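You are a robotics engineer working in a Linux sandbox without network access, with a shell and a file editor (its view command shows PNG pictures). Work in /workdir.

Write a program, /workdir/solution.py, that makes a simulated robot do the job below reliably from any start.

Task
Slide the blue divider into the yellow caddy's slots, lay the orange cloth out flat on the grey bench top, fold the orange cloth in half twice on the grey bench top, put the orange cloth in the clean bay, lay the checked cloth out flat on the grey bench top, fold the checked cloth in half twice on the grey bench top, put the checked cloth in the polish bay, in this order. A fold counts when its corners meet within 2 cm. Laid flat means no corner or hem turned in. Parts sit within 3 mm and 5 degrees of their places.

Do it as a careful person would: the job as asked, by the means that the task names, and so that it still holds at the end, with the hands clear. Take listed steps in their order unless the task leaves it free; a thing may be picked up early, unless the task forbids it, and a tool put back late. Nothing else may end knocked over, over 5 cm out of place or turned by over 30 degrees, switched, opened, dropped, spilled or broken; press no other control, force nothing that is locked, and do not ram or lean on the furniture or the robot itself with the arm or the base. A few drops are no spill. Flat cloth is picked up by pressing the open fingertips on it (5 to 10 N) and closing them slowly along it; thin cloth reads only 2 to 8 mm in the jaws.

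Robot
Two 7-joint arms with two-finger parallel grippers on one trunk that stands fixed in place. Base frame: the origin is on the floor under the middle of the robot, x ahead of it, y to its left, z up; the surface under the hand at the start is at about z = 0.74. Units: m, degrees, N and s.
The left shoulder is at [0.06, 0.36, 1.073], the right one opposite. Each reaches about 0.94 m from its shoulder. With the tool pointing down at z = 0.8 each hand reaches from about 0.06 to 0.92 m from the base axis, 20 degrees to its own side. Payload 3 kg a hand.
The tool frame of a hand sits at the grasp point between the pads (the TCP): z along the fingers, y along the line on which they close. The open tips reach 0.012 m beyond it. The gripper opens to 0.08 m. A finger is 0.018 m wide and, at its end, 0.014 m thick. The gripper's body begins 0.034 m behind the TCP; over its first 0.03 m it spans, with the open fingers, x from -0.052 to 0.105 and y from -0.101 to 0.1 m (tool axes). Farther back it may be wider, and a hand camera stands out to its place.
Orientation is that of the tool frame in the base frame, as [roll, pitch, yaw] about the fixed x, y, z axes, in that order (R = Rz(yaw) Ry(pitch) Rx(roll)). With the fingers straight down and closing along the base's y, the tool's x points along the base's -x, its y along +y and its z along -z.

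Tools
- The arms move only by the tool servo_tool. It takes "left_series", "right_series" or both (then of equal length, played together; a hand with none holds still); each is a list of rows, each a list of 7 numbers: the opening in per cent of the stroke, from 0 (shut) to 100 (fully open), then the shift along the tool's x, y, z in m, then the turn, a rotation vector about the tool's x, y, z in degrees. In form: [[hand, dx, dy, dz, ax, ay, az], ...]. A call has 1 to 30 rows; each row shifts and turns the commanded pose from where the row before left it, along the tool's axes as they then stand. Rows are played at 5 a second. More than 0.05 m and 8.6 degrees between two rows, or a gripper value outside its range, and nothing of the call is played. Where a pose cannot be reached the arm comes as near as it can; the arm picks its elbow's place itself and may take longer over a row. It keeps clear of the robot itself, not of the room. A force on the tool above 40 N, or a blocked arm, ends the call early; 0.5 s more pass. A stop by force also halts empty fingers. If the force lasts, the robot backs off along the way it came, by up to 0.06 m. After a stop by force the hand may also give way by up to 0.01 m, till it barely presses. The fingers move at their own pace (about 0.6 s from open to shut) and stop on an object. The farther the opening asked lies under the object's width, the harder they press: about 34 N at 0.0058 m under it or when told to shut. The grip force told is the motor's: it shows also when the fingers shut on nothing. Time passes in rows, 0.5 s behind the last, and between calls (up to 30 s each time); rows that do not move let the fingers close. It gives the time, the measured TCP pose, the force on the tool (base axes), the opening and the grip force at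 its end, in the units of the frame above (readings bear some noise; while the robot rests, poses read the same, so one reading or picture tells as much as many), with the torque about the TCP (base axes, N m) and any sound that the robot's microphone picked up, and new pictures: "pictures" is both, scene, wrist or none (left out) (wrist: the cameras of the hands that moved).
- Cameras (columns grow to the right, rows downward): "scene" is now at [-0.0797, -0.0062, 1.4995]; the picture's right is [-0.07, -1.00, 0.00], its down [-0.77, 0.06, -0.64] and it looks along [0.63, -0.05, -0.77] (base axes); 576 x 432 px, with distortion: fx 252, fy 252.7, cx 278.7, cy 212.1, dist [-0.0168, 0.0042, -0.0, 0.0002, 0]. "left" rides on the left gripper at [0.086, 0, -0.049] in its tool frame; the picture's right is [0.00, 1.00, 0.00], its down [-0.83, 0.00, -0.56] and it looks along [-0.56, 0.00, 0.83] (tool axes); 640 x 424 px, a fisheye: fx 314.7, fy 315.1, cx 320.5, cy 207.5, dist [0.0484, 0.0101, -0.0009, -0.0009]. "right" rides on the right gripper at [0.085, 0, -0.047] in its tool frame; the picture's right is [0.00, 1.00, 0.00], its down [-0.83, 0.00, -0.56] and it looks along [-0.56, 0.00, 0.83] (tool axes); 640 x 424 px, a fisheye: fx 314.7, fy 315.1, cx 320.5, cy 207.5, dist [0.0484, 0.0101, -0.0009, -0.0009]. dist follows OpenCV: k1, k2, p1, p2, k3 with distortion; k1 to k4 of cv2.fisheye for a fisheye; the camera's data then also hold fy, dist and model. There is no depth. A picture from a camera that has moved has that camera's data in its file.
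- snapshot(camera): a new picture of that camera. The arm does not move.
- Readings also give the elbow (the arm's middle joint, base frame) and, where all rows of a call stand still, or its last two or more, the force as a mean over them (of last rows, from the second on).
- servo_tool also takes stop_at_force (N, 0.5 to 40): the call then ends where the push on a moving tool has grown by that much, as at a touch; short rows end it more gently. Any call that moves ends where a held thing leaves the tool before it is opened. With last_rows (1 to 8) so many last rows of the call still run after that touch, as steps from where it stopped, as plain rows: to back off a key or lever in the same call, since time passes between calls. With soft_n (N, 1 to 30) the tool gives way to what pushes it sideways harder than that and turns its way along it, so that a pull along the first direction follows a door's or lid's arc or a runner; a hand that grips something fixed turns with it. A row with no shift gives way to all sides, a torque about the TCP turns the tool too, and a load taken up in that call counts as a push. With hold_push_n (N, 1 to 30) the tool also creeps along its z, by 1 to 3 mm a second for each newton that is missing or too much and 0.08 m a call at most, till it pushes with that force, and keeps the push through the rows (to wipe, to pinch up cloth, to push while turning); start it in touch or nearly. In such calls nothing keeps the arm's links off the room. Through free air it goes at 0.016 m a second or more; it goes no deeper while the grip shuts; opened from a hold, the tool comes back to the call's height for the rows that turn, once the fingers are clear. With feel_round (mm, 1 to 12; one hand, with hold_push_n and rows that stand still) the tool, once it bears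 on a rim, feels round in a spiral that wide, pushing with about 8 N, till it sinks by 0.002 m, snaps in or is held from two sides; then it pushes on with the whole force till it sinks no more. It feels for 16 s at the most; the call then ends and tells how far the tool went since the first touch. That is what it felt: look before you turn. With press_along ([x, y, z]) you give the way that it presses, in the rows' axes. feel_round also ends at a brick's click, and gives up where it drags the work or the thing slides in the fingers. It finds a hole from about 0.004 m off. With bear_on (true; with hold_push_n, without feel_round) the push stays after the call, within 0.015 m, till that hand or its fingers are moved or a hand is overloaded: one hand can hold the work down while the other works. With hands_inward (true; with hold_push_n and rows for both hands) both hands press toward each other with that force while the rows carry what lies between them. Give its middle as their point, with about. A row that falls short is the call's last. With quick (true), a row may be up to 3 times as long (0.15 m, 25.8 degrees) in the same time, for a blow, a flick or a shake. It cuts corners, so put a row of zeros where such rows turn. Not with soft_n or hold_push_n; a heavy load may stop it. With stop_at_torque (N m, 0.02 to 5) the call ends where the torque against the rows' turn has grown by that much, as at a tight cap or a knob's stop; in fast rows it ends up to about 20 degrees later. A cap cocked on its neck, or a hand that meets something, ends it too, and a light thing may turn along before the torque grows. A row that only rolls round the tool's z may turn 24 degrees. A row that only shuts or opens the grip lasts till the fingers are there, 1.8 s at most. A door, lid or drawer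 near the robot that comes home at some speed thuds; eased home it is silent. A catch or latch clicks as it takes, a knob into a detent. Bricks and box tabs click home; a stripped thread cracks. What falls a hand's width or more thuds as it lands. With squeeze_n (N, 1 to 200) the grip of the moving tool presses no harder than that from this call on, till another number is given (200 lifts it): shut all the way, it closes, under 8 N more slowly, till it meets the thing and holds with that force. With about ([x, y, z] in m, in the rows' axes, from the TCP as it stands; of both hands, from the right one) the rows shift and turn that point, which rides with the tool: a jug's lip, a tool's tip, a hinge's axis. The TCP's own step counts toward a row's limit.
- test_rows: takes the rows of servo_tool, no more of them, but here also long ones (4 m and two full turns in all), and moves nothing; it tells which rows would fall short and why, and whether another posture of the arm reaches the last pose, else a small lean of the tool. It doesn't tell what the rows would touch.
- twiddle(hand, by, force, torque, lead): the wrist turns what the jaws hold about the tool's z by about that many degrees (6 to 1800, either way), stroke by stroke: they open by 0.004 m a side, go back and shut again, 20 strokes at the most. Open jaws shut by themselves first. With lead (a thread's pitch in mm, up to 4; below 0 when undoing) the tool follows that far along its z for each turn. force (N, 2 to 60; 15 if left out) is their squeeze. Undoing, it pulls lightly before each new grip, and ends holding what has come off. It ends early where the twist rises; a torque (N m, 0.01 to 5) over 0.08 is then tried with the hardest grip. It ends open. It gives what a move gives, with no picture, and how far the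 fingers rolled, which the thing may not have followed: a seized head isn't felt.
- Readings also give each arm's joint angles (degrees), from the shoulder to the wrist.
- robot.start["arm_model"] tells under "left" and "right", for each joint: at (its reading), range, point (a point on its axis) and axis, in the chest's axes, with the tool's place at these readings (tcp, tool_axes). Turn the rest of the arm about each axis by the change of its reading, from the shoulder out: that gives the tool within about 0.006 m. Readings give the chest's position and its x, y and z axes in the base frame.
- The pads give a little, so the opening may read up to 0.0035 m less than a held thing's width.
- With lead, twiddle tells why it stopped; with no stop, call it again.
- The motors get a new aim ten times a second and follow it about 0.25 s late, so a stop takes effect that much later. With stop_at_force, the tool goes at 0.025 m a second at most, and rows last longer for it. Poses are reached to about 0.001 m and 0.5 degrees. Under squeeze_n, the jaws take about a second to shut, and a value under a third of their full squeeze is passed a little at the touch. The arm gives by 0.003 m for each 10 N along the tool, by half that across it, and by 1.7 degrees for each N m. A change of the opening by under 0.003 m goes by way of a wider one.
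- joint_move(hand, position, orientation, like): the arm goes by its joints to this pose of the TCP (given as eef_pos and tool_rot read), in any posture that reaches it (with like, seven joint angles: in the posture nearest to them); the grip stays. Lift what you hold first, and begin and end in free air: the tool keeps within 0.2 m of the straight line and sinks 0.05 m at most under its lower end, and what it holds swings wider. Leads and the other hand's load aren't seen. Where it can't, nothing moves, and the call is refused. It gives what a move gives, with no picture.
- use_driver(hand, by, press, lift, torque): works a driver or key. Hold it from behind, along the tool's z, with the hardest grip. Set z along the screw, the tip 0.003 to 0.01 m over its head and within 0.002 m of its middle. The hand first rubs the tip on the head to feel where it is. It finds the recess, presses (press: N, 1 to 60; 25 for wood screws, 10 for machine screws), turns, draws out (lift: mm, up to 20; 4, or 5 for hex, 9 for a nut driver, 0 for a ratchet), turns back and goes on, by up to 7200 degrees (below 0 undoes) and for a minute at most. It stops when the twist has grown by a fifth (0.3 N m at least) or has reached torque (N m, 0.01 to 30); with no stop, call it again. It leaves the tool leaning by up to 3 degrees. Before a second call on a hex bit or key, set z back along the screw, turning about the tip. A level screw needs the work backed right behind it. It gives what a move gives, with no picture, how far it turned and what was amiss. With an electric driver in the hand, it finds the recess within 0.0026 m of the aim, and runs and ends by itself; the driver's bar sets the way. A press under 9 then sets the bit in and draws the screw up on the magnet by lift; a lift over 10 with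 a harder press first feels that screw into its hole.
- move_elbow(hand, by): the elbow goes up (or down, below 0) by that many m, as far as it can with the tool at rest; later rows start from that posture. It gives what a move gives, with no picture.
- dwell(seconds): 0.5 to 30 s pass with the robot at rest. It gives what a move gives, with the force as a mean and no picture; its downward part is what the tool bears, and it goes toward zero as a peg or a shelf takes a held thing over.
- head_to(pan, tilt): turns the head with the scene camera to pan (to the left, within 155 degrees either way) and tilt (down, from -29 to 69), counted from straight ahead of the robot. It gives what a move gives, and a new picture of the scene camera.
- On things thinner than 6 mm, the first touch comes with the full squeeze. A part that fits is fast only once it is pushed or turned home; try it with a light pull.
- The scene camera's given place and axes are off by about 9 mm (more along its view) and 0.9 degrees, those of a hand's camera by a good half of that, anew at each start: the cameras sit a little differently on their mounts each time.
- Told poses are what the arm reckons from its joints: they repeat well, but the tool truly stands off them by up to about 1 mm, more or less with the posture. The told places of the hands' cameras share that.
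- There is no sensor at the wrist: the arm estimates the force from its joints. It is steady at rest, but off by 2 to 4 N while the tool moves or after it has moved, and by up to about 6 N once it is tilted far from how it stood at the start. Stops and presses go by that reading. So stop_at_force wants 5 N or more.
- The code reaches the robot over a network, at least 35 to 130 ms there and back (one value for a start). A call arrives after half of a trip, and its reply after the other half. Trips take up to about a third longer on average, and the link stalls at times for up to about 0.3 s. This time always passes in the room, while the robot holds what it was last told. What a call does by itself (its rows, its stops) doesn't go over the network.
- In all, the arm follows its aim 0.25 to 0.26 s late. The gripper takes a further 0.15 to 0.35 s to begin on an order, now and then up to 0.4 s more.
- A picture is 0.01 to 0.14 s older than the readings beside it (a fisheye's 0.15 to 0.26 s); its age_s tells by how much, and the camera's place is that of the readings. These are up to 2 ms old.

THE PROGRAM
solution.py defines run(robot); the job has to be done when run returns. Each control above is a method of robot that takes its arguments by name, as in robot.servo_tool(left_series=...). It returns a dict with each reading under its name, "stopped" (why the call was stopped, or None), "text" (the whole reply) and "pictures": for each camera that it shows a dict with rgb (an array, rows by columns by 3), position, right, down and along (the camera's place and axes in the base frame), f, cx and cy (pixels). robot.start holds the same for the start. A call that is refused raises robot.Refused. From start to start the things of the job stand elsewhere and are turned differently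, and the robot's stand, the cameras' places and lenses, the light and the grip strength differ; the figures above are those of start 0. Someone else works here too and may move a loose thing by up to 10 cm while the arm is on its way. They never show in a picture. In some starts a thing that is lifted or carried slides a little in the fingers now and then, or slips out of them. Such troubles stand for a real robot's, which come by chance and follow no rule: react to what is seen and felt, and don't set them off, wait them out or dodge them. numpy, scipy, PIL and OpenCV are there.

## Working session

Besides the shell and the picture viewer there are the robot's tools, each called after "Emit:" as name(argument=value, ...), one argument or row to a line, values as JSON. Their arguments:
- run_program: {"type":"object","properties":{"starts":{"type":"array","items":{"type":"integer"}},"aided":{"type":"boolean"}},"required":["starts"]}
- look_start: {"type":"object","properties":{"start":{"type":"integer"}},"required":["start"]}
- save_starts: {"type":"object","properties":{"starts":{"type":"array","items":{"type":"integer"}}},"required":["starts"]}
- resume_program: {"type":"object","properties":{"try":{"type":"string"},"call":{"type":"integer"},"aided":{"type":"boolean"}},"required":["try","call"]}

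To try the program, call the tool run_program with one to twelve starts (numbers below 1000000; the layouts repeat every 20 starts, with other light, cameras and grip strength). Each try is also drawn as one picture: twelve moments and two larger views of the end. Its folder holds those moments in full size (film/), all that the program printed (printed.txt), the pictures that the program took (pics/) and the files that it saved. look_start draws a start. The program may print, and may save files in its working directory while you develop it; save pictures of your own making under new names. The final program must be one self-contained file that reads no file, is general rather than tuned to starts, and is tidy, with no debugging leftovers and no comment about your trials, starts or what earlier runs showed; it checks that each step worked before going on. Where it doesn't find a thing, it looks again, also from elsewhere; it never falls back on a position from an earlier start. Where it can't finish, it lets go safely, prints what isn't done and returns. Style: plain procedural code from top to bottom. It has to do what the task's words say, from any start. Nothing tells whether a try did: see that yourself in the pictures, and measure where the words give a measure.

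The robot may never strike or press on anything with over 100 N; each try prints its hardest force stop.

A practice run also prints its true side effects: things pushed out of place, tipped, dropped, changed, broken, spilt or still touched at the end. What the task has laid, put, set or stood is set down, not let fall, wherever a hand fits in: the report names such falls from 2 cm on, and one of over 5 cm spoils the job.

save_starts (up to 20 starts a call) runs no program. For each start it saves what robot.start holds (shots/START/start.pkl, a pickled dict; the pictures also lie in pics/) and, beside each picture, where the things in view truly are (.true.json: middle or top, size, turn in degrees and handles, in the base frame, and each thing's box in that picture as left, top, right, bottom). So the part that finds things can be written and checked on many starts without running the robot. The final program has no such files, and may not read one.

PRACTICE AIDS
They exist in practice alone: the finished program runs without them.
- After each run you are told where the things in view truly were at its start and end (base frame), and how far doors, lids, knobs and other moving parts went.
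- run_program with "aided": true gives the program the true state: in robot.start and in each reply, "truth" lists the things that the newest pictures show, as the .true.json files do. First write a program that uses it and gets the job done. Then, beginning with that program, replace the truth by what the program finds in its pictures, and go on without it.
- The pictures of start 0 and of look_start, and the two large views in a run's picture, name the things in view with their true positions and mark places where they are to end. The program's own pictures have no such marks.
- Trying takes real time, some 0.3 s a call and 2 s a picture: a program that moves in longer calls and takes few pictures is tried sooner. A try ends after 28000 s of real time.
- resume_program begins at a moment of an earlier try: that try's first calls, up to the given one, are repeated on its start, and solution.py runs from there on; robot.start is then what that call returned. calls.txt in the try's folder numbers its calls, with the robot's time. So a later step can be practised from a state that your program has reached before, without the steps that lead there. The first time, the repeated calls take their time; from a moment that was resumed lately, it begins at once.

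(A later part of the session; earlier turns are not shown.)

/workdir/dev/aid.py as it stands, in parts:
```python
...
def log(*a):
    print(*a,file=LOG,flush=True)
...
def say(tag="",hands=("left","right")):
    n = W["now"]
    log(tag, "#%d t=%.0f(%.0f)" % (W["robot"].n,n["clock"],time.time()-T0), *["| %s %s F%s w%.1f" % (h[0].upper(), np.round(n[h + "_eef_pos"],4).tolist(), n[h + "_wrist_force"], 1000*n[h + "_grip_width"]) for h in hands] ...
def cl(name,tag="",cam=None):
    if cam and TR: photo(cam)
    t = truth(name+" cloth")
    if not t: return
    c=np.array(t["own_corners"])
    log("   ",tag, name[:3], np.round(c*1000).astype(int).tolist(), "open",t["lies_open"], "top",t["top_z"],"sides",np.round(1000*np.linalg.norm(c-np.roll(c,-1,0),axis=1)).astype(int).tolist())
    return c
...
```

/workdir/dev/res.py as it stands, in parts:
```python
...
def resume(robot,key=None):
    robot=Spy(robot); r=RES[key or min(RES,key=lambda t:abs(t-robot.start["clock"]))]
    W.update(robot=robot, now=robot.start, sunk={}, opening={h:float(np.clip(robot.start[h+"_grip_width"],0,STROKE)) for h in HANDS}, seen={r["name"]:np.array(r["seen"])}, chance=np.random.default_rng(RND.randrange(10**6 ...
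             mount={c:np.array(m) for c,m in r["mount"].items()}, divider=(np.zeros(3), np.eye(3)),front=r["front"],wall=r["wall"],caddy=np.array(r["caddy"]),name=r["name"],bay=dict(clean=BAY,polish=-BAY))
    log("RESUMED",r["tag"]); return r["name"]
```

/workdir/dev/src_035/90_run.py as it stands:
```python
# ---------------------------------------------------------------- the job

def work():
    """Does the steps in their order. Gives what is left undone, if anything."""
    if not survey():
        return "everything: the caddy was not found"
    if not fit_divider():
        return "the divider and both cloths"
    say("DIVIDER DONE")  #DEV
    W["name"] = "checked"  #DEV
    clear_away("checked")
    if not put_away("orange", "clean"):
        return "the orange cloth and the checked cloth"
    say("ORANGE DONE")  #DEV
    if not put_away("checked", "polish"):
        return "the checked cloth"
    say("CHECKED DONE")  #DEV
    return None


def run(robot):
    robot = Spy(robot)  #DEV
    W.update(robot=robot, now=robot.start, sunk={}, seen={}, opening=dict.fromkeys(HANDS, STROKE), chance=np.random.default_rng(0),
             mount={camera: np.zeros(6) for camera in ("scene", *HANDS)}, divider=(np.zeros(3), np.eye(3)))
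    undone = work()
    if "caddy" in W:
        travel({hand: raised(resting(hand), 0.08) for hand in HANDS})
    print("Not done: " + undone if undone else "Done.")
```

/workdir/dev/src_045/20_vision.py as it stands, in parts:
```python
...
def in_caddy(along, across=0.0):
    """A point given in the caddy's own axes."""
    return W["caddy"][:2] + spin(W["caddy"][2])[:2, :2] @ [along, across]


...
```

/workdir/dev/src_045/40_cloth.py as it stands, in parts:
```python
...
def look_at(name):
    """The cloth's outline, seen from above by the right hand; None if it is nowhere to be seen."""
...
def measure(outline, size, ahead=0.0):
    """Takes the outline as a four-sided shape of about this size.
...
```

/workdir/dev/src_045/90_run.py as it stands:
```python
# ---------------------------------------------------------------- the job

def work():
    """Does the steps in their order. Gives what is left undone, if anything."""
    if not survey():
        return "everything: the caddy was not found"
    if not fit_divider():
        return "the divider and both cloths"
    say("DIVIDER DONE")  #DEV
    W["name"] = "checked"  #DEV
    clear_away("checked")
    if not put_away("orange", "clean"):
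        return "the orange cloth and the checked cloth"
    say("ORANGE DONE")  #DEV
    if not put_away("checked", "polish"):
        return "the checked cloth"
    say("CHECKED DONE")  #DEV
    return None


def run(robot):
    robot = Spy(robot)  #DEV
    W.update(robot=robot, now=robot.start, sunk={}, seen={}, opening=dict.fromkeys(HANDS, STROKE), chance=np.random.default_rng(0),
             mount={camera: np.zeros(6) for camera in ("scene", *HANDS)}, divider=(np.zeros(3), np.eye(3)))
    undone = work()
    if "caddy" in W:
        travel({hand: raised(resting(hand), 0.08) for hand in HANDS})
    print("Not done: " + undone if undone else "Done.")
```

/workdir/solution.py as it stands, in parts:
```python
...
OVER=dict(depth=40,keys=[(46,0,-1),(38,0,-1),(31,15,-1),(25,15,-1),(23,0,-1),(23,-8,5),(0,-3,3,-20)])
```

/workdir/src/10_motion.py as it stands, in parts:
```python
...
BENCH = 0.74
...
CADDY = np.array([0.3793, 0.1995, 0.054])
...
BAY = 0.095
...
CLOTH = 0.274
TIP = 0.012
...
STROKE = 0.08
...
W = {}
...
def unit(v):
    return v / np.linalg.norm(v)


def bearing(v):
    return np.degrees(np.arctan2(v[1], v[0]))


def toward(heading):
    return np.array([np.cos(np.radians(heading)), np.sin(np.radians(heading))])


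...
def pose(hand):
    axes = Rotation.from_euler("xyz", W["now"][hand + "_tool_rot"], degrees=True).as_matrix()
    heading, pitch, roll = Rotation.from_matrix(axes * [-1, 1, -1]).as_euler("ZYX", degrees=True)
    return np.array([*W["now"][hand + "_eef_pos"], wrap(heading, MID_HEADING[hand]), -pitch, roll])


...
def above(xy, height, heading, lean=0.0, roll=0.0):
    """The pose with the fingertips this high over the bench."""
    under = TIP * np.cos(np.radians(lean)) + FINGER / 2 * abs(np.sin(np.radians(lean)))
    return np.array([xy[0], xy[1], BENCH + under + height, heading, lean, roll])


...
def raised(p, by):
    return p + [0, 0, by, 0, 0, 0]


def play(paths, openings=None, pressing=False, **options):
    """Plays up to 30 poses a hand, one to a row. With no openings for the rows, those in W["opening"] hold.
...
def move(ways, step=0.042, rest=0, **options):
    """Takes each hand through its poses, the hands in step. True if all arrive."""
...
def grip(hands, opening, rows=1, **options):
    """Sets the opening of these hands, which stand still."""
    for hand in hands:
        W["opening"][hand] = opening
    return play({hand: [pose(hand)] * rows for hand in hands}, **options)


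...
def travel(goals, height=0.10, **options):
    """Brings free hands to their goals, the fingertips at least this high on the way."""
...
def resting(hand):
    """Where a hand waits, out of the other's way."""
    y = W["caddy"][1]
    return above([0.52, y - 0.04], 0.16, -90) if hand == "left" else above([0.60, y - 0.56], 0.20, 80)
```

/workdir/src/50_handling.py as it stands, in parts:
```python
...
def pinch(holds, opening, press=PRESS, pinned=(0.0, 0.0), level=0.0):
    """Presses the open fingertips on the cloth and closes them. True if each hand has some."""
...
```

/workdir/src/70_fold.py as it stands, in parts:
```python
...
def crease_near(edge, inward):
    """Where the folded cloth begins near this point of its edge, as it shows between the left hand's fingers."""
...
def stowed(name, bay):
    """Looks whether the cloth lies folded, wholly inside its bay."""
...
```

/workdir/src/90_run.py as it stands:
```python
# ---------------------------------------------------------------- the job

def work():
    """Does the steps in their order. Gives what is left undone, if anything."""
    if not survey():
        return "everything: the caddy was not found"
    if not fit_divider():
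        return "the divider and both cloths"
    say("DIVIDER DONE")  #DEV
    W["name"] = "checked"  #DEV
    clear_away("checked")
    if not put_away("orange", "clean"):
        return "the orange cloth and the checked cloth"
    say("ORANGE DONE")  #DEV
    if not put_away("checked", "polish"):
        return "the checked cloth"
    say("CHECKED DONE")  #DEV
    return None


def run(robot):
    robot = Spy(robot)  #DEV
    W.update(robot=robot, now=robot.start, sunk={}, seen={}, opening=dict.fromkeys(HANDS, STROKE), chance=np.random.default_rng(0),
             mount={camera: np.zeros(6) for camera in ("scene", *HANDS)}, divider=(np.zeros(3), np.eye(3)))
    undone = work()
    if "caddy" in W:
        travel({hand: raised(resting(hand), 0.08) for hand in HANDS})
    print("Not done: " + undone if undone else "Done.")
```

```bash
cd /workdir; cat src/40_cloth.py src/60_flat.py; cat dev/x29.py dev/x30.py dev/b.sh dev/r.sh dev/res.py
```

```text
# ---------------------------------------------------------------- cloths in pictures

def cloth_in(picture, name, height=0.003):
    """The cloth's outline at this height over the bench, as points 4 mm apart, and whether all of it shows."""
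    cell, x0, y0 = 0.002, W["front"] - 0.06, W["wall"] + 0.004
    view, clear = top_view(picture, (x0, x0 + 0.74), (y0, W["caddy"][1] + 0.35), BENCH + height, cell)
    tone = cv2.GaussianBlur(balanced(view), (0, 0), 0.6)
    red, green, blue = np.moveaxis(tone / (tone.mean(2, keepdims=True) + 0.03), 2, 0)
    orange = (red - green > 0.42) & (green > 0.9 * blue)
    if name == "orange":
        mask = orange & (green < 0.66 * red)
    else:
        squares = clear & (green - red > 0.10) & (green - blue > 0.06)
        foreign = grown(orange | (green - blue > 0.45) | (blue - green > 0.2), 3)
        mask = (green - blue > 0.045) & grown(squares, 16) & ~foreign
    mask = cv2.morphologyEx((mask & clear).astype(np.uint8), cv2.MORPH_OPEN, np.ones((3, 3), np.uint8))
    parts = blobs(mask, 600)
    if not parts:
        return None, False
    part = filled(parts[0])
    rim = rim_of(part)[:, ::-1] * cell + [x0, y0]
    rim = np.mean([np.roll(rim, k, 0) for k in (-1, 0, 1)], axis=0)
    way = np.concatenate([[0], np.cumsum(np.linalg.norm(np.diff(rim, axis=0), axis=1))])
    even = np.arange(0, way[-1], 0.004)
    return np.column_stack([np.interp(even, way, rim[:, k]) for k in (0, 1)]), not (grown(part, 3) & ~clear).any()


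def area_of(outline):
    return cv2.contourArea(outline.astype(np.float32))


def centre_of(outline):
    m = cv2.moments(outline.astype(np.float32))
    return np.array([m["m10"], m["m01"]]) / m["m00"]


def depth_in(outline, points):
    """How far each point lies inside the outline."""
    ring = outline.astype(np.float32)
    return np.array([cv2.pointPolygonTest(ring, (float(x), float(y)), True) for x, y in points])


def look_at(name):
    """The cloth's outline, seen from above by the right hand; None if it is nowhere to be seen."""
    middle = np.array([W["front"] + 0.22, W["caddy"][1] - 0.37])
    places = [middle + d for d in ([0, 0], [0.15, -0.25], [0.15, 0.15], [-0.05, 0.28])]
    spot, outline = W["seen"].get(name, middle), None
    for _ in range(6):
        spot, last = np.clip(spot, [0.46, W["wall"] + 0.16], [0.66, W["caddy"][1] - 0.25]), outline
        picture = view_from("right", lens_at(*spot, 1.21, 90))
        W["picture"] = picture  #DEV
        outline, whole = cloth_in(picture, name)
        if outline is not None:
            W["seen"][name] = spot = (outline.min(0) + outline.max(0)) / 2
        elif places:
            spot = places.pop(0)
        if whole or (outline is None and not places) or (outline is not None and last is not None):
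            break
    snapshot_log(name, outline)  #DEV
    return outline


def rectangle_around(outline, size, ahead=0.0):
    """The corners of the rectangle of this size whose sides run along most of the outline.

    Seen roughly along the heading ahead, they come as far left, far right, near right, near left; size is (along, across).
    """
    best = (-np.inf, None)
    for heading in ahead + np.arange(-45, 45, 1.0):
        axes = spin(heading)[:2, :2]
        points = outline @ axes
        low, high = np.percentile(points, [3, 97], axis=0)
        options = np.array([low + size / 2, (low + high) / 2, high - size / 2])
        for middle in ([a, b] for a in options[:, 0] for b in options[:, 1]):
            outside = (np.abs(points - middle) - size / 2).max(1)
            score = np.exp(-(outside / 0.006) ** 2).sum() - (outside > 0.012).sum()
            if score > best[0]:
                best = (score, (middle + np.array([[1, 1], [1, -1], [-1, -1], [-1, 1]]) * size / 2) @ axes.T)
    return best[1]


def trued(outline, corners):
    """The corners at which the outline's sides meet, each side taken as a straight line near the rectangle's."""
    lines = []
    for a, b in zip(corners, np.roll(corners, -1, 0)):
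        p, q = (np.median(nearest(outline, a + np.linspace(*part, 15)[:, None] * (b - a)), axis=0) for part in ((0.08, 0.45), (0.55, 0.92)))
        lines.append(np.cross([*p, 1], [*q, 1]))
    meets = np.cross(np.roll(lines, 1, 0), lines)
    return np.clip(meets[:, :2] / (meets[:, 2:] + 1e-12), corners - 0.1, corners + 0.1)


def nearest(outline, points):
    return outline[np.linalg.norm(outline[None] - points[:, None], axis=2).argmin(1)]


def own_corners(outline, corners):
    """The outline's points that stand out farthest toward the rectangle's corners."""
    outward = corners - corners.mean(0)
    return outline[(outward @ outline.T).argmax(1)]


def sides_of(corners):
    return np.linalg.norm(np.roll(corners, -1, 0) - corners, axis=1)


def measure(outline, size, ahead=0.0):
    """Takes the outline as a four-sided shape of about this size.

    Gives its corners, how far the outline stays from the worst of them, and how far it strays from the sides.
    """
    corners = trued(outline, rectangle_around(outline, size, ahead))
    sides = np.vstack([a + np.linspace(0.1, 0.9, 17)[:, None] * (b - a) for a, b in zip(corners, np.roll(corners, -1, 0))])
    blunt, inside = (np.linalg.norm(nearest(outline, points) - points, axis=1).max() for points in (corners, sides))
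    return corners, blunt, max(inside, -depth_in(corners, outline).min())


def tips_of(outline, trail):
    """The outline's tips, each with a guess (0 to 1) whether it is a corner of the cloth.

    What hung lowest is a corner, so the tips that lie farthest along the trail of the last laying count most.
    """
    before, after = np.roll(outline, 6, 0) - outline, np.roll(outline, -6, 0) - outline
    angle = np.abs(wrap(bearing(before.T) - bearing(after.T), 0))
    hull = cv2.convexHull(outline.astype(np.float32))[:, 0]
    sharpest = angle <= np.min([np.roll(angle, k) for k in range(-5, 6)], axis=0)
    tips = []
    for i in np.flatnonzero(sharpest & (angle < 155) & (depth_in(hull, outline) < 0.008)):
        likely = 0.45 * np.clip((130 - angle[i]) / 35, 0, 1)
        if trail is not None:
            likely += 0.55 * np.clip(1 - ((outline - outline[i]) @ trail).max() / 0.10, 0, 1)
        tips.append((outline[i], likely))
    return tips


# ---------------------------------------------------------------- laying a cloth flat

def stretch(holds, opening, most):
    """Pinches the cloth with both hands, lifts it and draws it taut, at most this wide. Gives the gap between the hands."""
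    if not pinch(holds, opening):
        return None
    if hoist(poses(HANDS), 0.08) and carry(gap_of(holds), [(0.58, lane(), 0.27)], step=0.035):
        end = max(lane() - max(gap_of(holds), most), W["wall"] + 0.13)
        move({"right": above([0.58, end], 0.27, 90)}, step=0.004, stop_at_force=6)
        say("taut %.3f" % (lane() - pose("right")[1]))  #DEV
        if held(HANDS):
            return lane() - pose("right")[1] - 0.004
    set_down(HANDS)
    return None


def lay_away(name, gap):
    """Lays the held cloth down away from the robot. Gives the direction in which it trails."""
    W["seen"][name] = np.array([0.58, lane() - gap / 2])
    return np.array([-1.0, 0.0]) if draw_in(gap, 0.25, [(0.63, lane(), 0.03), (0.69, lane(), 0.01)]) else None


def lay_toward(name, gap, flap):
    """Lays the cloth down toward the robot, and lets the flap beyond the fingers fall open over the bench's edge."""
    edge, y = W["front"] + flap - 0.021, lane()
    course = [(0.80, y, 0.27, -35), (0.79, y, 0.25, -35), (0.63, y, 0.20, -15), (edge + 0.09, y, 0.06, 25), (edge, y, 0.04, 45)]
    W["seen"][name] = np.array([edge + 0.1, y - gap / 2])
    if carry(gap, course[:2], rest=1) and carry(gap, course[2:], step=0.03):
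        say("at edge")  #DEV
        let_go(HANDS, 0.035, (0.06, 0, 0.08))
        carry(gap, [(edge + 0.22, y, 0.14, 0)])
    else:
        set_down(HANDS)


def lay_afresh(name, a, b, depth, hidden=0.0):
    """Takes the cloth this far inside its edge from a to b and lays it down again. False if that is out of reach.

    So much of the hem may be hidden, turned in at that edge.
    """
    along = unit(b - a)
    inward = depth * toward(bearing(along) - 90)
    holds = pair_holds(a + 0.018 * along + inward, b - 0.018 * along + inward)
    gap = stretch(holds, 0.046, CLOTH - 0.03) if holds else None
    if gap:
        lay_toward(name, gap, depth + hidden)
    return holds is not None


def draw_out(name, outline, tips):
    """Lets the cloth hang from one of its tips and draws it out on the bench. Gives the direction in which it trails."""
    centre = centre_of(outline)
    for tip in [*tips, centre, *W["chance"].permutation(outline)[:20]]:
        across = bearing(centre - tip)
        for heading in sorted((wrap(across + turn, 55) for turn in (0, 180, 90, -90)), key=lambda h: abs(h - 60)):
            spot = spot_near(outline, tip, heading, True)
            if free_at("right", spot, heading):
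                log("draw", np.round(spot, 3), round(heading))  #DEV
                start, end = W["wall"] + 0.16, lane() - 0.01
                course = [above([0.52 + 0.07 * t, start + t * (end - start)], height, 90) for t, height in ((0, 0.33), (0.4, 0.25), (0.8, 0.12), (1, 0.012))]
                if not pinch({"right": (spot, heading, 0.0)}, PINCH + 0.01):
                    return None
                fine = hoist(poses(["right"]), 0.22) and move({"right": course[0]}, rest=1) and move({"right": course[1:]}, step=0.035)
                (let_go if fine else set_down)(["right"])
                W["seen"][name] = pose("right")[:2] - [0.03, 0.13]
                return np.array([0.0, -1.0])
    fetch(name)
    return None


def fetch(name):
    """Brings a cloth that lies in or beside the caddy back onto the free bench, with the left hand."""
    for along, across in ((0, 0), (0, 0.25), (0.1, -0.2)):
        outline, _ = cloth_in(view_from("left", lens_at(*in_caddy(along, across), 1.15, -90)), name, 0.01)
        if outline is not None:
            break
    else:
        return
    spot = by_caddy(centre_of(outline) + W["chance"].normal(0, 0.012, 2))
    if (np.abs(spot) < CADDY[:2] / 2).all():
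        spot = np.copysign(np.clip(np.abs(spot), [0.07, 0], [0.15, 0.045]), spot)
    elif (np.abs(spot) < CADDY[:2] / 2 + 0.05).all():
        side = np.argmax(np.abs(spot) - CADDY[:2] / 2)
        spot[side] = np.copysign(CADDY[side] / 2 + 0.05, spot[side])
    heading, spot, goal = W["caddy"][2] - 180 * (spot[0] > 0), in_caddy(*spot), [0.56, lane() - 0.10]
    free = [h for h in (-90, 0, -180, 60) if free_at("left", spot, h)]
    log("fetch", np.round(spot, 3), free)  #DEV
    if pinch({"left": (spot, free[0] if free else heading, 0.0)}, 0.055, level=0.0 if free else FLOOR - BENCH):
        move({"left": [raised(pose("left"), 0.30), above(goal, 0.30, -90), above(goal, 0.03, -90)]}, step=0.03)
        let_go(["left"])
        W["seen"][name] = np.array(goal)


def shed(hand, other):
    """Frees a cloth that may be caught on this hand's open fingers: the other hand pins what trails from it."""
    log("shed", hand)  #DEV
    low = abreast(0.11, 0.58, lane(), 0.0)
    start = np.array([*low[other][:2], *raised(low[hand], 0.3)[2:]])
    if travel({other: resting(other), hand: [start, raised(low[hand], 0.05)]}, height=0.3):
        W["opening"][other] = 0.02
        if travel({other: raised(low[other], 0.03)}, height=0.05):
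            move({other: raised(low[other], -PRESS)}, step=0.008, rest=1)
            say("pinned")  #DEV
            move({hand: raised(low[hand], 0.22)}, step=0.02)
            say("pulled")  #DEV
        let_go([other])


def clear_away(name):
    """Moves this cloth to the far right, out of the space in which the other one is folded."""
    goal = np.array([0.77, W["wall"] + 0.10])
    for _ in range(3):
        outline = look_at(name)
        if outline is None or not ((outline[:, 0] < 0.78) & (outline[:, 1] > W["wall"] + 0.25)).any():
            return
        spot = np.clip(centre_of(outline), [0, W["wall"] + 0.125], [0.81, W["caddy"][1] - 0.21])
        if pinch({"right": (spot, 0.0, 0.0)}, 0.06):
            move({"right": [above(spot, 0.19, 0), above(goal, 0.19, -80), above(goal, 0.035, -80)]})
            let_go(["right"])
            W["seen"][name] = goal


def best_holds(outline, trail, doubt):
    """Holds at the two tips that are most likely the ends of one hem; with doubt, chance has a part in the choice."""
    tips, pairs, fingers = tips_of(outline, trail), [], W["chance"].random() < 0.5
    for i, (a, likely_a) in enumerate(tips):
        for b, likely_b in tips[:i]:
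            apart, beside = np.linalg.norm(a - b), (outline - a) @ toward(bearing(b - a) + 90)
            score = likely_a + likely_b + 5 * min(apart, CLOTH) - 15 * max(0, apart - CLOTH - 0.015) - 12 * min(beside.max(), -beside.min())
            pairs.append((score + doubt * W["chance"].normal(), a, b))
    for score, a, b in sorted(pairs, key=lambda pair: -pair[0])[:12]:
        holds = tip_holds(outline, a, b, fingers) if score > 0.4 else None
        if holds:
            log("pair score %.2f" % score, "fingers", fingers, np.round(a, 3), np.round(b, 3), "off true", off_true([a, b]))  #DEV
            return holds
    return None


def smooth(name, outline, tips, doubt):
    """Lays the nearly open cloth down afresh by its best hem, or first turns that hem within reach. False if no hem will do.

    A wide flap opens as it trails from the near hem; a narrow one only where the cloth is held, so then the far hem is taken.
    """
    lack, narrow = CLOTH - sides_of(tips), area_of(outline) > 0.9 * CLOTH ** 2
    cost = (lack - 0.008).clip(0) + ([0, 0.012, 0.014, 0.012] if narrow else [0.003, 0.009, 0, 0.009]) + doubt * W["chance"].normal(0, 0.02, 4)
    log("hems", np.round(lack * 1000), np.round(cost * 1000))  #DEV
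    for k in [k for k in np.argsort(cost) if abs(lack[k]) < 0.045]:
        a, b = tips[k], tips[(k + 1) % 4]
        log("try hem", k, "off true", off_true([a, b]))  #DEV
        if lay_afresh(name, a, b, 0.033, 0.0 if k else np.clip(lack[1::2].mean(), 0, 0.04)):
            log("hem", k)  #DEV
            return True
        centre, goal = centre_of(outline), np.array([0.58, lane() - 0.12])
        holds = pair_holds(centre + 0.105 * toward(-64), centre - 0.105 * toward(-64))
        if holds:
            log("turn", k)  #DEV
            slide(holds, goal - centre, -np.clip(wrap(bearing(b - a) + 95, 80, 180), 0, 85))
            W["seen"][name] = goal
            return True
    return False


def lies_flat(outline, leeway):
    """The cloth's corners, if it lies as a whole square with no corner or hem turned in."""
    corners, blunt, stray = measure(outline, np.full(2, CLOTH))
    log("   flat? blunt %.1f stray %.1f" % (1000 * blunt, 1000 * stray), np.round(1000 * sides_of(corners)), "true", off_true(corners))  #DEV
    whole = area_of(outline) > 0.95 * CLOTH ** 2 and np.abs(sides_of(corners) - CLOTH).max() < 0.008 + leeway
    return corners if whole and max(blunt, stray) < 0.0075 + leeway else None


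def draw_back(name, outline, tips):
    """Slides an open cloth that hangs over the front edge back onto the bench. False if it does not lie so."""
    shift = np.array([max(W["front"] + 0.05, 0.415) + CLOTH - tips[:2, 0].mean(), 0])
    spread = area_of(outline) > 0.48 * CLOTH ** 2 and tips[0, 1] - tips[1, 1] > 0.2 and shift[0] > 0.04
    holds = tip_holds(outline, tips[0], tips[1], False) if spread and outline[:, 0].min() < W["front"] + 0.005 else None
    if holds:
        log("slide")  #DEV
        if np.linalg.norm(holds["right"][0] - SHOULDER["right"]) < 0.43:
            # So near its shoulder, an upright hand has a straight wrist and presses unsteadily.
            holds["right"] = (holds["right"][0], 0.0, -15.0)
        slide(holds, shift)
        W["seen"][name] = W["seen"][name] + shift
    return holds is not None


def lay_flat(name, trail):
    """Spreads the cloth until it lies flat where both hands can fold it. Gives its corners."""
    best, stalled, astray = 0.0, 0, 0
    while W["now"]["clock"] < PATIENCE and astray < 9:
        outline = look_at(name)
        if outline is None or centre_of(outline)[1] > W["caddy"][1] - 0.13:
            astray += 1
            if astray % 3 == 2:
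                shed("right", "left")
                shed("left", "right")
            else:
                fetch(name)
            continue
        share, tips = area_of(outline) / CLOTH ** 2, own_corners(outline, rectangle_around(outline, np.full(2, CLOTH)))
        log("state", name, "share %.2f" % share, "stalled", stalled, "open", (truth(name + " cloth") or {}).get("lies_open"))  #DEV
        if draw_back(name, outline, tips):
            continue
        corners = lies_flat(outline, 0.0005 * min(stalled, 4)) if share > 0.9 else None
        if corners is not None and crease_holds(corners):
            return corners
        stalled = 0 if share > best + 0.03 else stalled + 1
        best = max(best, share)
        if share > 0.72 and stalled % 5 < 4 and smooth(name, outline, tips, 0.12 * min(stalled, 4)):
            trail = None
            continue
        holds = best_holds(outline, trail, 0.2 * min(stalled, 4)) if stalled < 4 or share > 0.72 else None
        if holds:
            gap = stretch(holds, PINCH, 0.35)
            trail = lay_away(name, gap) if gap else None
        else:
            tips = sorted(tips_of(outline, trail), key=lambda tip: -tip[1] + 0.3 * W["chance"].normal())
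            trail, best, stalled = draw_out(name, outline, [tip for tip, _ in tips]), 0.0, 0
    return None


def scoop_pose(pin,inward,heading,g,roll,lift,shift=0.0):
    t=np.radians(roll); out=0.014*(roll>0); a=g/2+out
    u=out-a*np.cos(t)+TIP*np.sin(t)+shift; z=a*np.sin(t)+TIP*np.cos(t)
    return np.array([*(pin+u*inward),BENCH+lift+z,heading,0.0,roll])
def finish(name,inward,along=0.043):
    middle=BAY; along_,sense,length,start=middle+0.016+(0.043-along),-1,OVER.get("length",0.12),pose("left")
    def over(across,height): return above(in_caddy(along_,sense*across),height,W["caddy"][2]-180)
    peel=[above(start[:2]+part*length*inward,height,start[3]) for part,height in ((0.3,0.65*length),(0.7,length+0.02))]
    move({"left":peel},step=0.02,rest=1)
    move({"left":[raised(pose("left"),0.08),over(-0.165,length+0.10),over(-0.165,length+0.038)]},step=0.03,rest=2)
    say("over bay",["left"]); c=cl(name,"hang","left"); log("DOWN",np.round(1000*(pose("left")[2]-c[:,2])))
    arc=[over(-0.098+(length-0.018)*np.sin(a),CADDY[2]+(length-0.018)*np.cos(a)) for a in (0,0.4,0.8,1.2)]
    move({"left":[*arc,over(length-0.095,0.04),over(length-0.066,0.016)]},step=0.015)
    grip(["left"],0.035); move({"left":raised(pose("left"),0.10)},step=0.02)
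    stowed(name,"clean")
def attempt(name,depth,keys,along=0.043,full=True,**kw):
    """keys: (gap, roll, height of the pinning tip, shift inward) in mm"""
    corners=measure(look_at(name),np.full(2,CLOTH/2))[0]; log("TRY",OVER)
    a=unit(corners[1]-corners[0]); heading,edge=bearing(a),corners[0]+along*a; inward=toward(heading-90)
    W["opening"]["left"]=keys[0][0]/1000
    travel({"left":above(edge,0.025,heading),"right":resting("right")},height=0.07,rest=2)
    pin=crease_near(edge,inward)+depth/1000*inward
    P=lambda k:scoop_pose(pin,inward,heading,k[0]/1000,k[1],k[2]/1000,k[3]/1000 if len(k)>3 else 0)
    p=P(keys[0]); move({"left":[raised(p,0.025),raised(p,0.008),raised(p,0.003)]},step=0.009,rest=1)
    last=keys[0]
    for k in keys:
        k,last=np.array([*k,0][:4],float),np.array([*last,0][:4],float); n=int(max(1,abs(k[0]-last[0])/4,abs(k[1]-last[1])/5)+0.99)
        ks=[last+(k-last)*(i+1)/n for i in range(n)]
        path=[P(last),*[P(x) for x in ks],raised(P(k),-0.0002)]; gaps=[x[0]/1000 for x in ks]+[k[0]/1000]*2
        play({"left":path},gaps,True,squeeze_n=30); say("key %s"%k[:3].tolist(),["left"]); cl(name,"at","left"); last=k
    if full: finish(name,inward,along)
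def run(robot):
    name=resume(robot,OVER.get("res",241.4)); W["opening"].update(left=STROKE,right=STROKE); W["seen"][name]=np.array(OVER.get("seen",[0.46,-0.055]))
    attempt(name,**OVER)
def scoop_pose(pin,inward,heading,g,roll,lift,shift=0.0):
    t=np.radians(roll); out=0.014*(roll>0); a=g/2+out
    u=out-a*np.cos(t)+TIP*np.sin(t)+shift; z=a*np.sin(t)+TIP*np.cos(t)
    return np.array([*(pin+u*inward),BENCH+lift+z,heading,0.0,-roll*(toward(heading+90)@inward)])
def finish(name,inward):
    length,start=0.182,pose("left"); e=np.array([-1,-1])/2**0.5
    def over(s,height): return above(in_caddy(*(np.array([BAY,0])+s*e)),height,W["caddy"][2]-45)
    peel=[above(start[:2]+part*length*inward,height,start[3]) for part,height in ((0.3,0.65*length),(0.7,length+0.02))]
    move({"left":peel},step=0.02,rest=1); cl(name,"peeled","left")
    move({"left":[raised(pose("left"),0.07),over(-0.19,length+0.09),over(-0.19,length+0.025)]},step=0.03,rest=2)
    say("over bay",["left"]); c=cl(name,"hang","left"); photo("scene"); log("DOWN",np.round(1000*(pose("left")[2]-c[:,2])),"xy",np.round(1000*(c[:,:2]-pose("left")[:2])).tolist())
    arc=[over(-0.135+(length-0.025)*np.sin(a),CADDY[2]+(length-0.025)*np.cos(a)) for a in (0,0.4,0.8,1.2)]
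    move({"left":[*arc,over(0.045,0.07),over(OVER.get("end",0.075),0.036)]},step=0.015); say("in bay",["left"]); cl(name,"before","left")
    grip(["left"],0.02); move({"left":raised(pose("left"),0.10)},step=0.02)
    stowed(name,"clean")
def attempt(name,depth,keys,full=True,steps=False,**kw):
    outline=look_at(name); corners=measure(outline,np.full(2,CLOTH/2))[0]; log("TRY",OVER)
    inward=unit(corners[3]-corners[1]); heading=bearing(inward)-90
    pin=corners[1]+(((outline-corners[1])@inward).min()+depth/1000)*inward
    W["opening"]["left"]=keys[0][0]/1000
    P=lambda k:scoop_pose(pin,inward,heading,k[0]/1000,k[1],k[2]/1000,k[3]/1000 if len(k)>3 else 0)
    p=P(keys[0]); travel({"left":raised(p,0.025),"right":resting("right")},height=0.07); photo("left")
    move({"left":[raised(p,0.008),raised(p,0.003)]},step=0.009,rest=1)
    last=keys[0]; path=[P(last)]; gaps=[]
    for j,k in enumerate(keys):
        k,last=np.array([*k,0][:4],float),np.array([*last,0][:4],float); n=int(max(1,abs(k[0]-last[0])/4.5,abs(k[1]-last[1])/5)+0.99)
        ks=[last+(k-last)*(i+1)/n for i in range(n)]; path+=[P(x) for x in ks]; gaps+=[x[0]/1000 for x in ks]; last=k
        if (steps and j) or j==len(keys)-1:
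            play({"left":path+[raised(P(k),-0.0002)]},gaps+[k[0]/1000]*2,True,squeeze_n=30); say("key %s"%k[:3].tolist(),["left"]); cl(name,"at","left"); path=[P(k)]; gaps=[]
    if full: finish(name,inward)
def run(robot):
    name=resume(robot,OVER.get("res",241.4)); W["opening"].update(left=STROKE,right=STROKE); W["seen"][name]=np.array(OVER.get("seen",[0.46,-0.055]))
    attempt(name,**OVER)
#!/bin/bash
# b.sh xNN "k=v,..."
cd /workdir; ./build.sh dev ../dev/$1.py >/dev/null && echo "OVER=dict($2)" >> solution.py && python3 -m py_compile solution.py && echo built
#!/bin/bash
# r.sh RUN...: short log and wrist montage
cd /workdir; for r in "$@"; do python3 - $r <<'P'
import sys,glob,re,json,numpy as np
L=open(glob.glob('/workdir/runs/%03d_*'%int(sys.argv[1]))[0]+'/log.txt').read().split('\n'); base=None; head=''
for l in L:
    m=re.search(r'(\[\[.*?\]\])',l); t=l.strip()
    if t.startswith('seen') and base is None: base=np.array(json.loads(m.group(1))); print(sys.argv[1],'base',(base-base[3])[:,:2].tolist())
    elif t.startswith('key'): head=re.sub(r' #.*?F\[',' F[',l).split(' elb')[0]
    elif t.startswith('at '): print('  ',head,(np.array(json.loads(m.group(1)))-base)[:,:2].tolist())
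    elif t.startswith(('DOWN','STOWED','STOP','SHORT','stowed')): print('  ',t[:110])
P
done
python3 - "$@" <<'P'
import cv2,numpy as np,glob,sys
rows=[]
for r in sys.argv[1:]:
    fs=sorted(glob.glob(f"/workdir/runs/{int(r):03d}_start*/pics/*_left.png"))[1:9]; ims=[]
    for f in fs:
        im=cv2.imread(f); im=np.clip(im*(100/np.median(im)),0,255).astype(np.uint8)[170:400,200:440][::-1,::-1].copy(); cv2.putText(im,r,(5,18),0,0.55,(0,255,255),1); ims.append(im)
    rows.append(np.hstack(ims+[ims[0]*0]*(8-len(ims))))
cv2.imwrite("/workdir/view/m.png",np.vstack(rows))
P
RES={241.4: {'name': 'orange', 'front': 0.34208435888835287, 'wall': -0.5369542169068311, 'caddy': [0.5741319450181103, 0.2505155365018907, 0.058362006211089903], 'mount': {'scene': [0.0, 0.0, 0.0, 0.0, 0.0, 0.0], 'left': [-0.6654260947486519, 1.770433662605897, 3.665647494503297, -0.1310479181949261, 0.4157454791867619, 0.10691973470668001], 'right': [4.317076256791709, -0.3531287347451754, -1.5036062277020426, -0.5581362086591972, -0.314615263615269, -0.004459903730035129]}, 'seen': [0.5204037765752983, -0.13692467261355287], 'tag': '35:111:9'}, 266.2: {'name': 'orange', 'front': 0.34479071496611546, 'wall': -0.543386136130463, 'caddy': [0.5749908330762588, 0.2509314226081467, -0.08521404283424742], 'mount': {'scene': [0.0, 0.0, 0.0, 0.0, 0.0, 0.0], 'left': [-1.587412594439711, 2.068652340459797, -9.176607692666272, -0.42518305648024685, -0.30590082212308267, -0.4735199680574019], 'right': [-5.8558567985981265, 1.116860967641644, 0.3173033433336024, 0.3426168916796327, 0.25407824167759185, 0.12365679468315435]}, 'seen': [0.5278099219264994, -0.1394748850386627], 'tag': '35:102:9'}, 423.9: {'name': 'orange', 'front': 0.2956421027972872, 'wall': -0.5429033051793672, 'caddy': [0.5259788640565216, 0.24928750937869792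, -0.12768694649702525], 'mount': {'scene': [0.0, 0.0, 0.0, 0.0, 0.0, 0.0], 'left': [-1.7550478324340948, 7.698591240947004, 3.541405938254285, -0.06879471013433394, -0.16591946462622262, -0.11867782815923442], 'right': [-4.6029172686472695, -3.3130418100474057, -0.354464075342575, -0.3180438876745496, 0.22643200982301995, 0.20023418595067252]}, 'seen': [0.5156421027972872, -0.13976324979166488], 'tag': '35:105:14'}}

import random,os
RND=random.Random(os.urandom(8))
def resume(robot,key=None):
    robot=Spy(robot); r=RES[key or min(RES,key=lambda t:abs(t-robot.start["clock"]))]
    W.update(robot=robot, now=robot.start, sunk={}, opening={h:float(np.clip(robot.start[h+"_grip_width"],0,STROKE)) for h in HANDS}, seen={r["name"]:np.array(r["seen"])}, chance=np.random.default_rng(RND.randrange(10**6)),
             mount={c:np.array(m) for c,m in r["mount"].items()}, divider=(np.zeros(3), np.eye(3)),front=r["front"],wall=r["wall"],caddy=np.array(r["caddy"]),name=r["name"],bay=dict(clean=BAY,polish=-BAY))
    log("RESUMED",r["tag"]); return r["name"]
```

```bash
cd /workdir; cat dev/aid.py; cat build.sh
```

```text
import time
STARTS={0: [0.543, 0.2934, 0.9866], 1: [0.4734, 0.2556, 1.0824], 2: [0.5218, 0.212, 1.0417], 3: [0.5691, 0.2068, 1.0203], 4: [0.5251, 0.1282, 0.9927], 5: [0.6208, 0.2337, 1.0762], 6: [0.5815, 0.1917, 0.9908], 7: [0.5793, 0.2485, 0.992], 8: [0.5557, 0.1659, 1.095], 9: [0.6393, 0.2428, 1.0041], 10: [0.4792, 0.0734, 0.9965], 11: [0.6127, 0.2671, 1.0768], 12: [0.5164, 0.1738, 1.0063], 13: [0.5843, 0.2169, 1.0846], 14: [0.6298, 0.282, 1.0693], 15: [0.5476, 0.2002, 1.0675], 16: [0.5257, 0.1527, 0.9993], 17: [0.534, 0.1495, 1.0515], 18: [0.5488, 0.2823, 1.0899], 19: [0.6439, 0.2283, 1.0689]}
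LOG=open("log.txt","w")
T0=time.time()
def log(*a):
    print(*a,file=LOG,flush=True)
def start_no():
    p=np.array(W["robot"].start["left_eef_pos"])
    return min(STARTS,key=lambda i:np.linalg.norm(p-STARTS[i]))
TR={}
def note(r):
    if r and r.get("truth"):
        for o in r["truth"]: TR[o["name"]]=o
def truth(name):
    t=TR.get(name)
    if name=="blue divider" and t: return (t["centre"],t["yaw"],t["tilt"])
    if name=="yellow wiper caddy" and not t: return {"centre":None}
    return t
class Spy:
    def __init__(s,r):
        s.r=r; s.start=r.start; s.Refused=r.Refused; s.n=0; note(r.start)
    def __getattr__(s,k):
        f=getattr(s.r,k)
        def g(**kw):
            out=f(**kw); s.n+=1; note(out)
            if out.get("stopped") and "as much as was asked" not in out["stopped"]: log("   STOP call",s.n,out["stopped"][:150])
            return out
        return g

def say(tag="",hands=("left","right")):
    n = W["now"]
    log(tag, "#%d t=%.0f(%.0f)" % (W["robot"].n,n["clock"],time.time()-T0), *["| %s %s F%s w%.1f" % (h[0].upper(), np.round(n[h + "_eef_pos"],4).tolist(), n[h + "_wrist_force"], 1000*n[h + "_grip_width"]) for h in hands], "elb %.2f" % (n["right_elbow"][1]-W.get("wall",0)), np.round(n["right_joint angles"]).astype(int).tolist())
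def cl(name,tag="",cam=None):
    if cam and TR: photo(cam)
    t = truth(name+" cloth")
    if not t: return
    c=np.array(t["own_corners"])
    log("   ",tag, name[:3], np.round(c*1000).astype(int).tolist(), "open",t["lies_open"], "top",t["top_z"],"sides",np.round(1000*np.linalg.norm(c-np.roll(c,-1,0),axis=1)).astype(int).tolist())
    return c
SHOT=[0]
def snapshot_log(name,outline):
    import pickle
    SHOT[0]+=1
    say("look%02d"%SHOT[0],[])
    cl(name,"seen")
    x0,y0=W["front"]-0.03,W["wall"]
    v,_=top_view(W["picture"],(x0,x0+0.56),(y0,y0+0.72),BENCH+0.003,0.0015)
    v=np.clip(balanced(v)*130,0,255).astype(np.uint8)[:,:,::-1].copy()
    px=lambda p:(int((p[1]-y0)/0.0015),int((p[0]-x0)/0.0015))
    if outline is not None:
        for p in outline[::3]: cv2.circle(v,px(p),0,(255,255,0),-1)
    t=truth(name+" cloth")
    if t:
        for p in t["own_corners"]: cv2.circle(v,px(p),3,(0,255,255),1)
    cv2.imwrite("top%02d.png"%SHOT[0],v[::-1,::-1])
    pickle.dump(dict(name=name,outline=outline,truth=t,call=W["robot"].n,W={k:W[k] for k in ("front","wall","caddy","mount","picture")}),open("top%02d.pkl"%SHOT[0],"wb"))
def tr(name=None):
    return np.array(truth((name or W["name"])+" cloth")["own_corners"])
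def off_true(points):
    if not truth(W["name"]+" cloth"): return None
    return np.round(1000*np.linalg.norm(tr()[None,:,:2]-np.array(points)[:,None],axis=2).min(1))
def pairs(name):
    if not truth(name+" cloth"): return None
    t=tr(name); return np.round(np.sort([np.linalg.norm(p-q) for k,p in enumerate(t) for q in t[:k]])*1000)

PATIENCE=780
#!/bin/bash
# build.sh dev [runfile] | final
cd /workdir/src
if [ "$1" = final ]; then cat [0-8]*.py 90_run.py | grep -v '#DEV' > ../solution.py
else cat [0-8]*.py ../dev/aid.py ../dev/res.py ${2:-90_run.py} > ../solution.py; fi
python3 -m py_compile ../solution.py && wc -l ../solution.py
```

```bash
cd /workdir; cat > dev/x31.py <<'E'
def jaw_pose(edge,inward,heading,g,t,u,z):
    """outer finger's inner tip edge at u (inward of the crease) and z; t: the fingers point inward"""
    g,u,z=g/1000,u/1000,z/1000; r=np.radians(t)
    U=u+g/2*np.cos(r)-TIP*np.sin(r); Z=z+g/2*np.sin(r)+TIP*np.cos(r)
    return np.array([*(edge+U*inward),BENCH+Z,heading,0.0,-t])
def finish(name,inward,along=0.043):
    middle=BAY; along_,sense,length,start=middle+0.016+(0.043-along),-1,OVER.get("length",0.115),pose("left")
    def over(across,height): return above(in_caddy(along_,sense*across),height,W["caddy"][2]-180)
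    peel=[above(start[:2]+part*length*inward,height,start[3]) for part,height in ((0.3,0.65*length),(0.7,length+0.02))]
    move({"left":peel},step=0.02,rest=1)
    move({"left":[raised(pose("left"),0.08),over(-0.165,length+0.10),over(-0.165,length+0.038)]},step=0.03,rest=2)
    say("over bay",["left"]); c=cl(name,"hang","left"); log("DOWN",np.round(1000*(pose("left")[2]-c[:,2])))
    arc=[over(-0.098+(length-0.018)*np.sin(a),CADDY[2]+(length-0.018)*np.cos(a)) for a in (0,0.4,0.8,1.2)]
    move({"left":[*arc,over(length-0.095,0.04),over(length-0.066,0.016)]},step=0.015)
    grip(["left"],0.035); move({"left":raised(pose("left"),0.10)},step=0.02)
    stowed(name,"clean")
def attempt(name,depth,keys,along=0.043,full=True,**kw):
    """keys: (gap, tilt, u, z) in mm"""
    corners=measure(look_at(name),np.full(2,CLOTH/2))[0]; log("TRY",OVER)
    a=unit(corners[1]-corners[0]); heading,edge=bearing(a),corners[0]+along*a; inward=toward(heading-90); opening=0.030
    W["opening"]["left"]=opening
    travel({"left":above(edge,0.025,heading),"right":resting("right")},height=0.07,rest=2)
    edge=crease_near(edge,inward)
    pinch({"left":(edge+(depth/1000-opening/2)*inward,heading,0.0,-1.5)},opening,0.003,inward)
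    say("key pinch",["left"]); cl(name,"at","left")
    P=lambda k:jaw_pose(edge,inward,heading,max(k[0],3),*k[1:])
    last=np.array([0,0,depth-3,0.0])
    for k in keys:
        k=np.array(k,float); n=int(max(1,abs(k[0]-last[0])/4,abs(k[1]-last[1])/6,np.linalg.norm(k[2:]-last[2:])/5)+0.99)
        ks=[last+(k-last)*(i+1)/n for i in range(n)]
        if k[0]!=last[0]: path=[P(last),*[P(x) for x in ks],raised(P(k),-0.0002)]; gaps=[x[0]/1000 for x in ks]+[k[0]/1000]*2
        else: path=[P(x) for x in ks]+[P(k)]; gaps=[k[0]/1000]*len(path)
        play({"left":path},gaps,squeeze_n=30); say("key %s"%k.tolist(),["left"]); cl(name,"at","left"); last=k
    if full: finish(name,inward,along)
def run(robot):
    name=resume(robot,OVER.get("res",241.4)); W["opening"].update(left=STROKE,right=STROKE); W["seen"][name]=np.array(OVER.get("seen",[0.46,-0.055]))
    attempt(name,**OVER)
E
dev/b.sh x31 "depth=14,keys=[(0,28,6,30),(14,28,6,30),(14,28,20,17),(0,28,20,17)]"
```

```text
built
```

Emit:
resume_program(
  try="051_start111",
  call=134,
  aided=true,
)

```text
start 111: the program crashed; ended at 290 s after 12 calls; force stops 0; side effects: none; picture: runs/057_start111/film.png
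truly, at the start (base frame, m): blue divider middle [0.551, 0.437, 0.78], turned -94.0 degrees; orange cloth middle [0.512, -0.271, 0.758], its own corners [[0.489, -0.289, 0.741], [0.45, -0.206, 0.741], [0.538, -0.183, 0.741], [0.585, -0.351, 0.741]], 30% lying open; grey bench top top [0.745, 0.295, 0.74], turned 90.0 degrees; clean bay top [0.67, 0.25, 0.744], turned -180.0 degrees; checked cloth middle [0.738, -0.255, 0.757], its own corners [[0.794, -0.303, 0.744], [0.783, -0.192, 0.743], [0.73, -0.143, 0.744], [0.703, -0.316, 0.745]], 27% lying open; polish bay top [0.48, 0.25, 0.744], turned -180.0 degrees; yellow wiper caddy middle [0.575, 0.25, 0.767], turned -180.0 degrees; divider rest middle [0.551, 0.437, 0.751], turned -94.0 degrees
truly, at the end (base frame, m): blue divider middle [0.574, 0.249, 0.778], turned -180.0 degrees; orange cloth middle [0.445, -0.043, 0.744], its own corners [[0.384, 0.024, 0.747], [0.386, 0.024, 0.741], [0.379, 0.022, 0.745], [0.378, 0.02, 0.746]], 25% lying open; grey bench top top [0.745, 0.295, 0.74], turned 90.0 degrees; clean bay top [0.67, 0.25, 0.744], turned -180.0 degrees; checked cloth middle [0.77, -0.423, 0.758], its own corners [[0.725, -0.461, 0.742], [0.77, -0.379, 0.749], [0.819, -0.42, 0.741], [0.715, -0.387, 0.741]], 19% lying open; polish bay top [0.48, 0.25, 0.744], turned -180.0 degrees; yellow wiper caddy middle [0.575, 0.25, 0.767], turned -180.0 degrees
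Traceback (most recent call last):
  File "solution.py", line 1475, in run
    attempt(name,**OVER)
    ~~~~~~~^^^^^^^^^^^^^
  File "solution.py", line 1471, in attempt
    play({"left":path},gaps,squeeze_n=30); say("key %s"%k.tolist(),["left"]); cl(name,"at","left"); last=k
    ~~~~^^^^^^^^^^^^^^^^^^^^^^^^^^^^^^^^^
  File "solution.py", line 102, in play
    W["now"] = W["robot"].servo_tool(**options)
               ~~~~~~~~~~~~~~~~~~~~~^^^^^^^^^^^
  File "solution.py", line 1388, in g
    out=f(**kw); s.n+=1; note(out)
Refused: row 1 steps farther than a row can; nothing moved
```

```bash
cd /workdir; dev/r.sh 57
```

```text
57 base [[5, 3], [9, 3], [2, 2], [0, 0]]
   STOP call 7 stopped in row 10 (left hand): the held thing left the tool; the commanded pose is now the measure
   key pinch F[0.4, 1.1, 0.1] w35.0 [[-20, -3], [-22, -3], [-22, -4], [-21, -4]]
```

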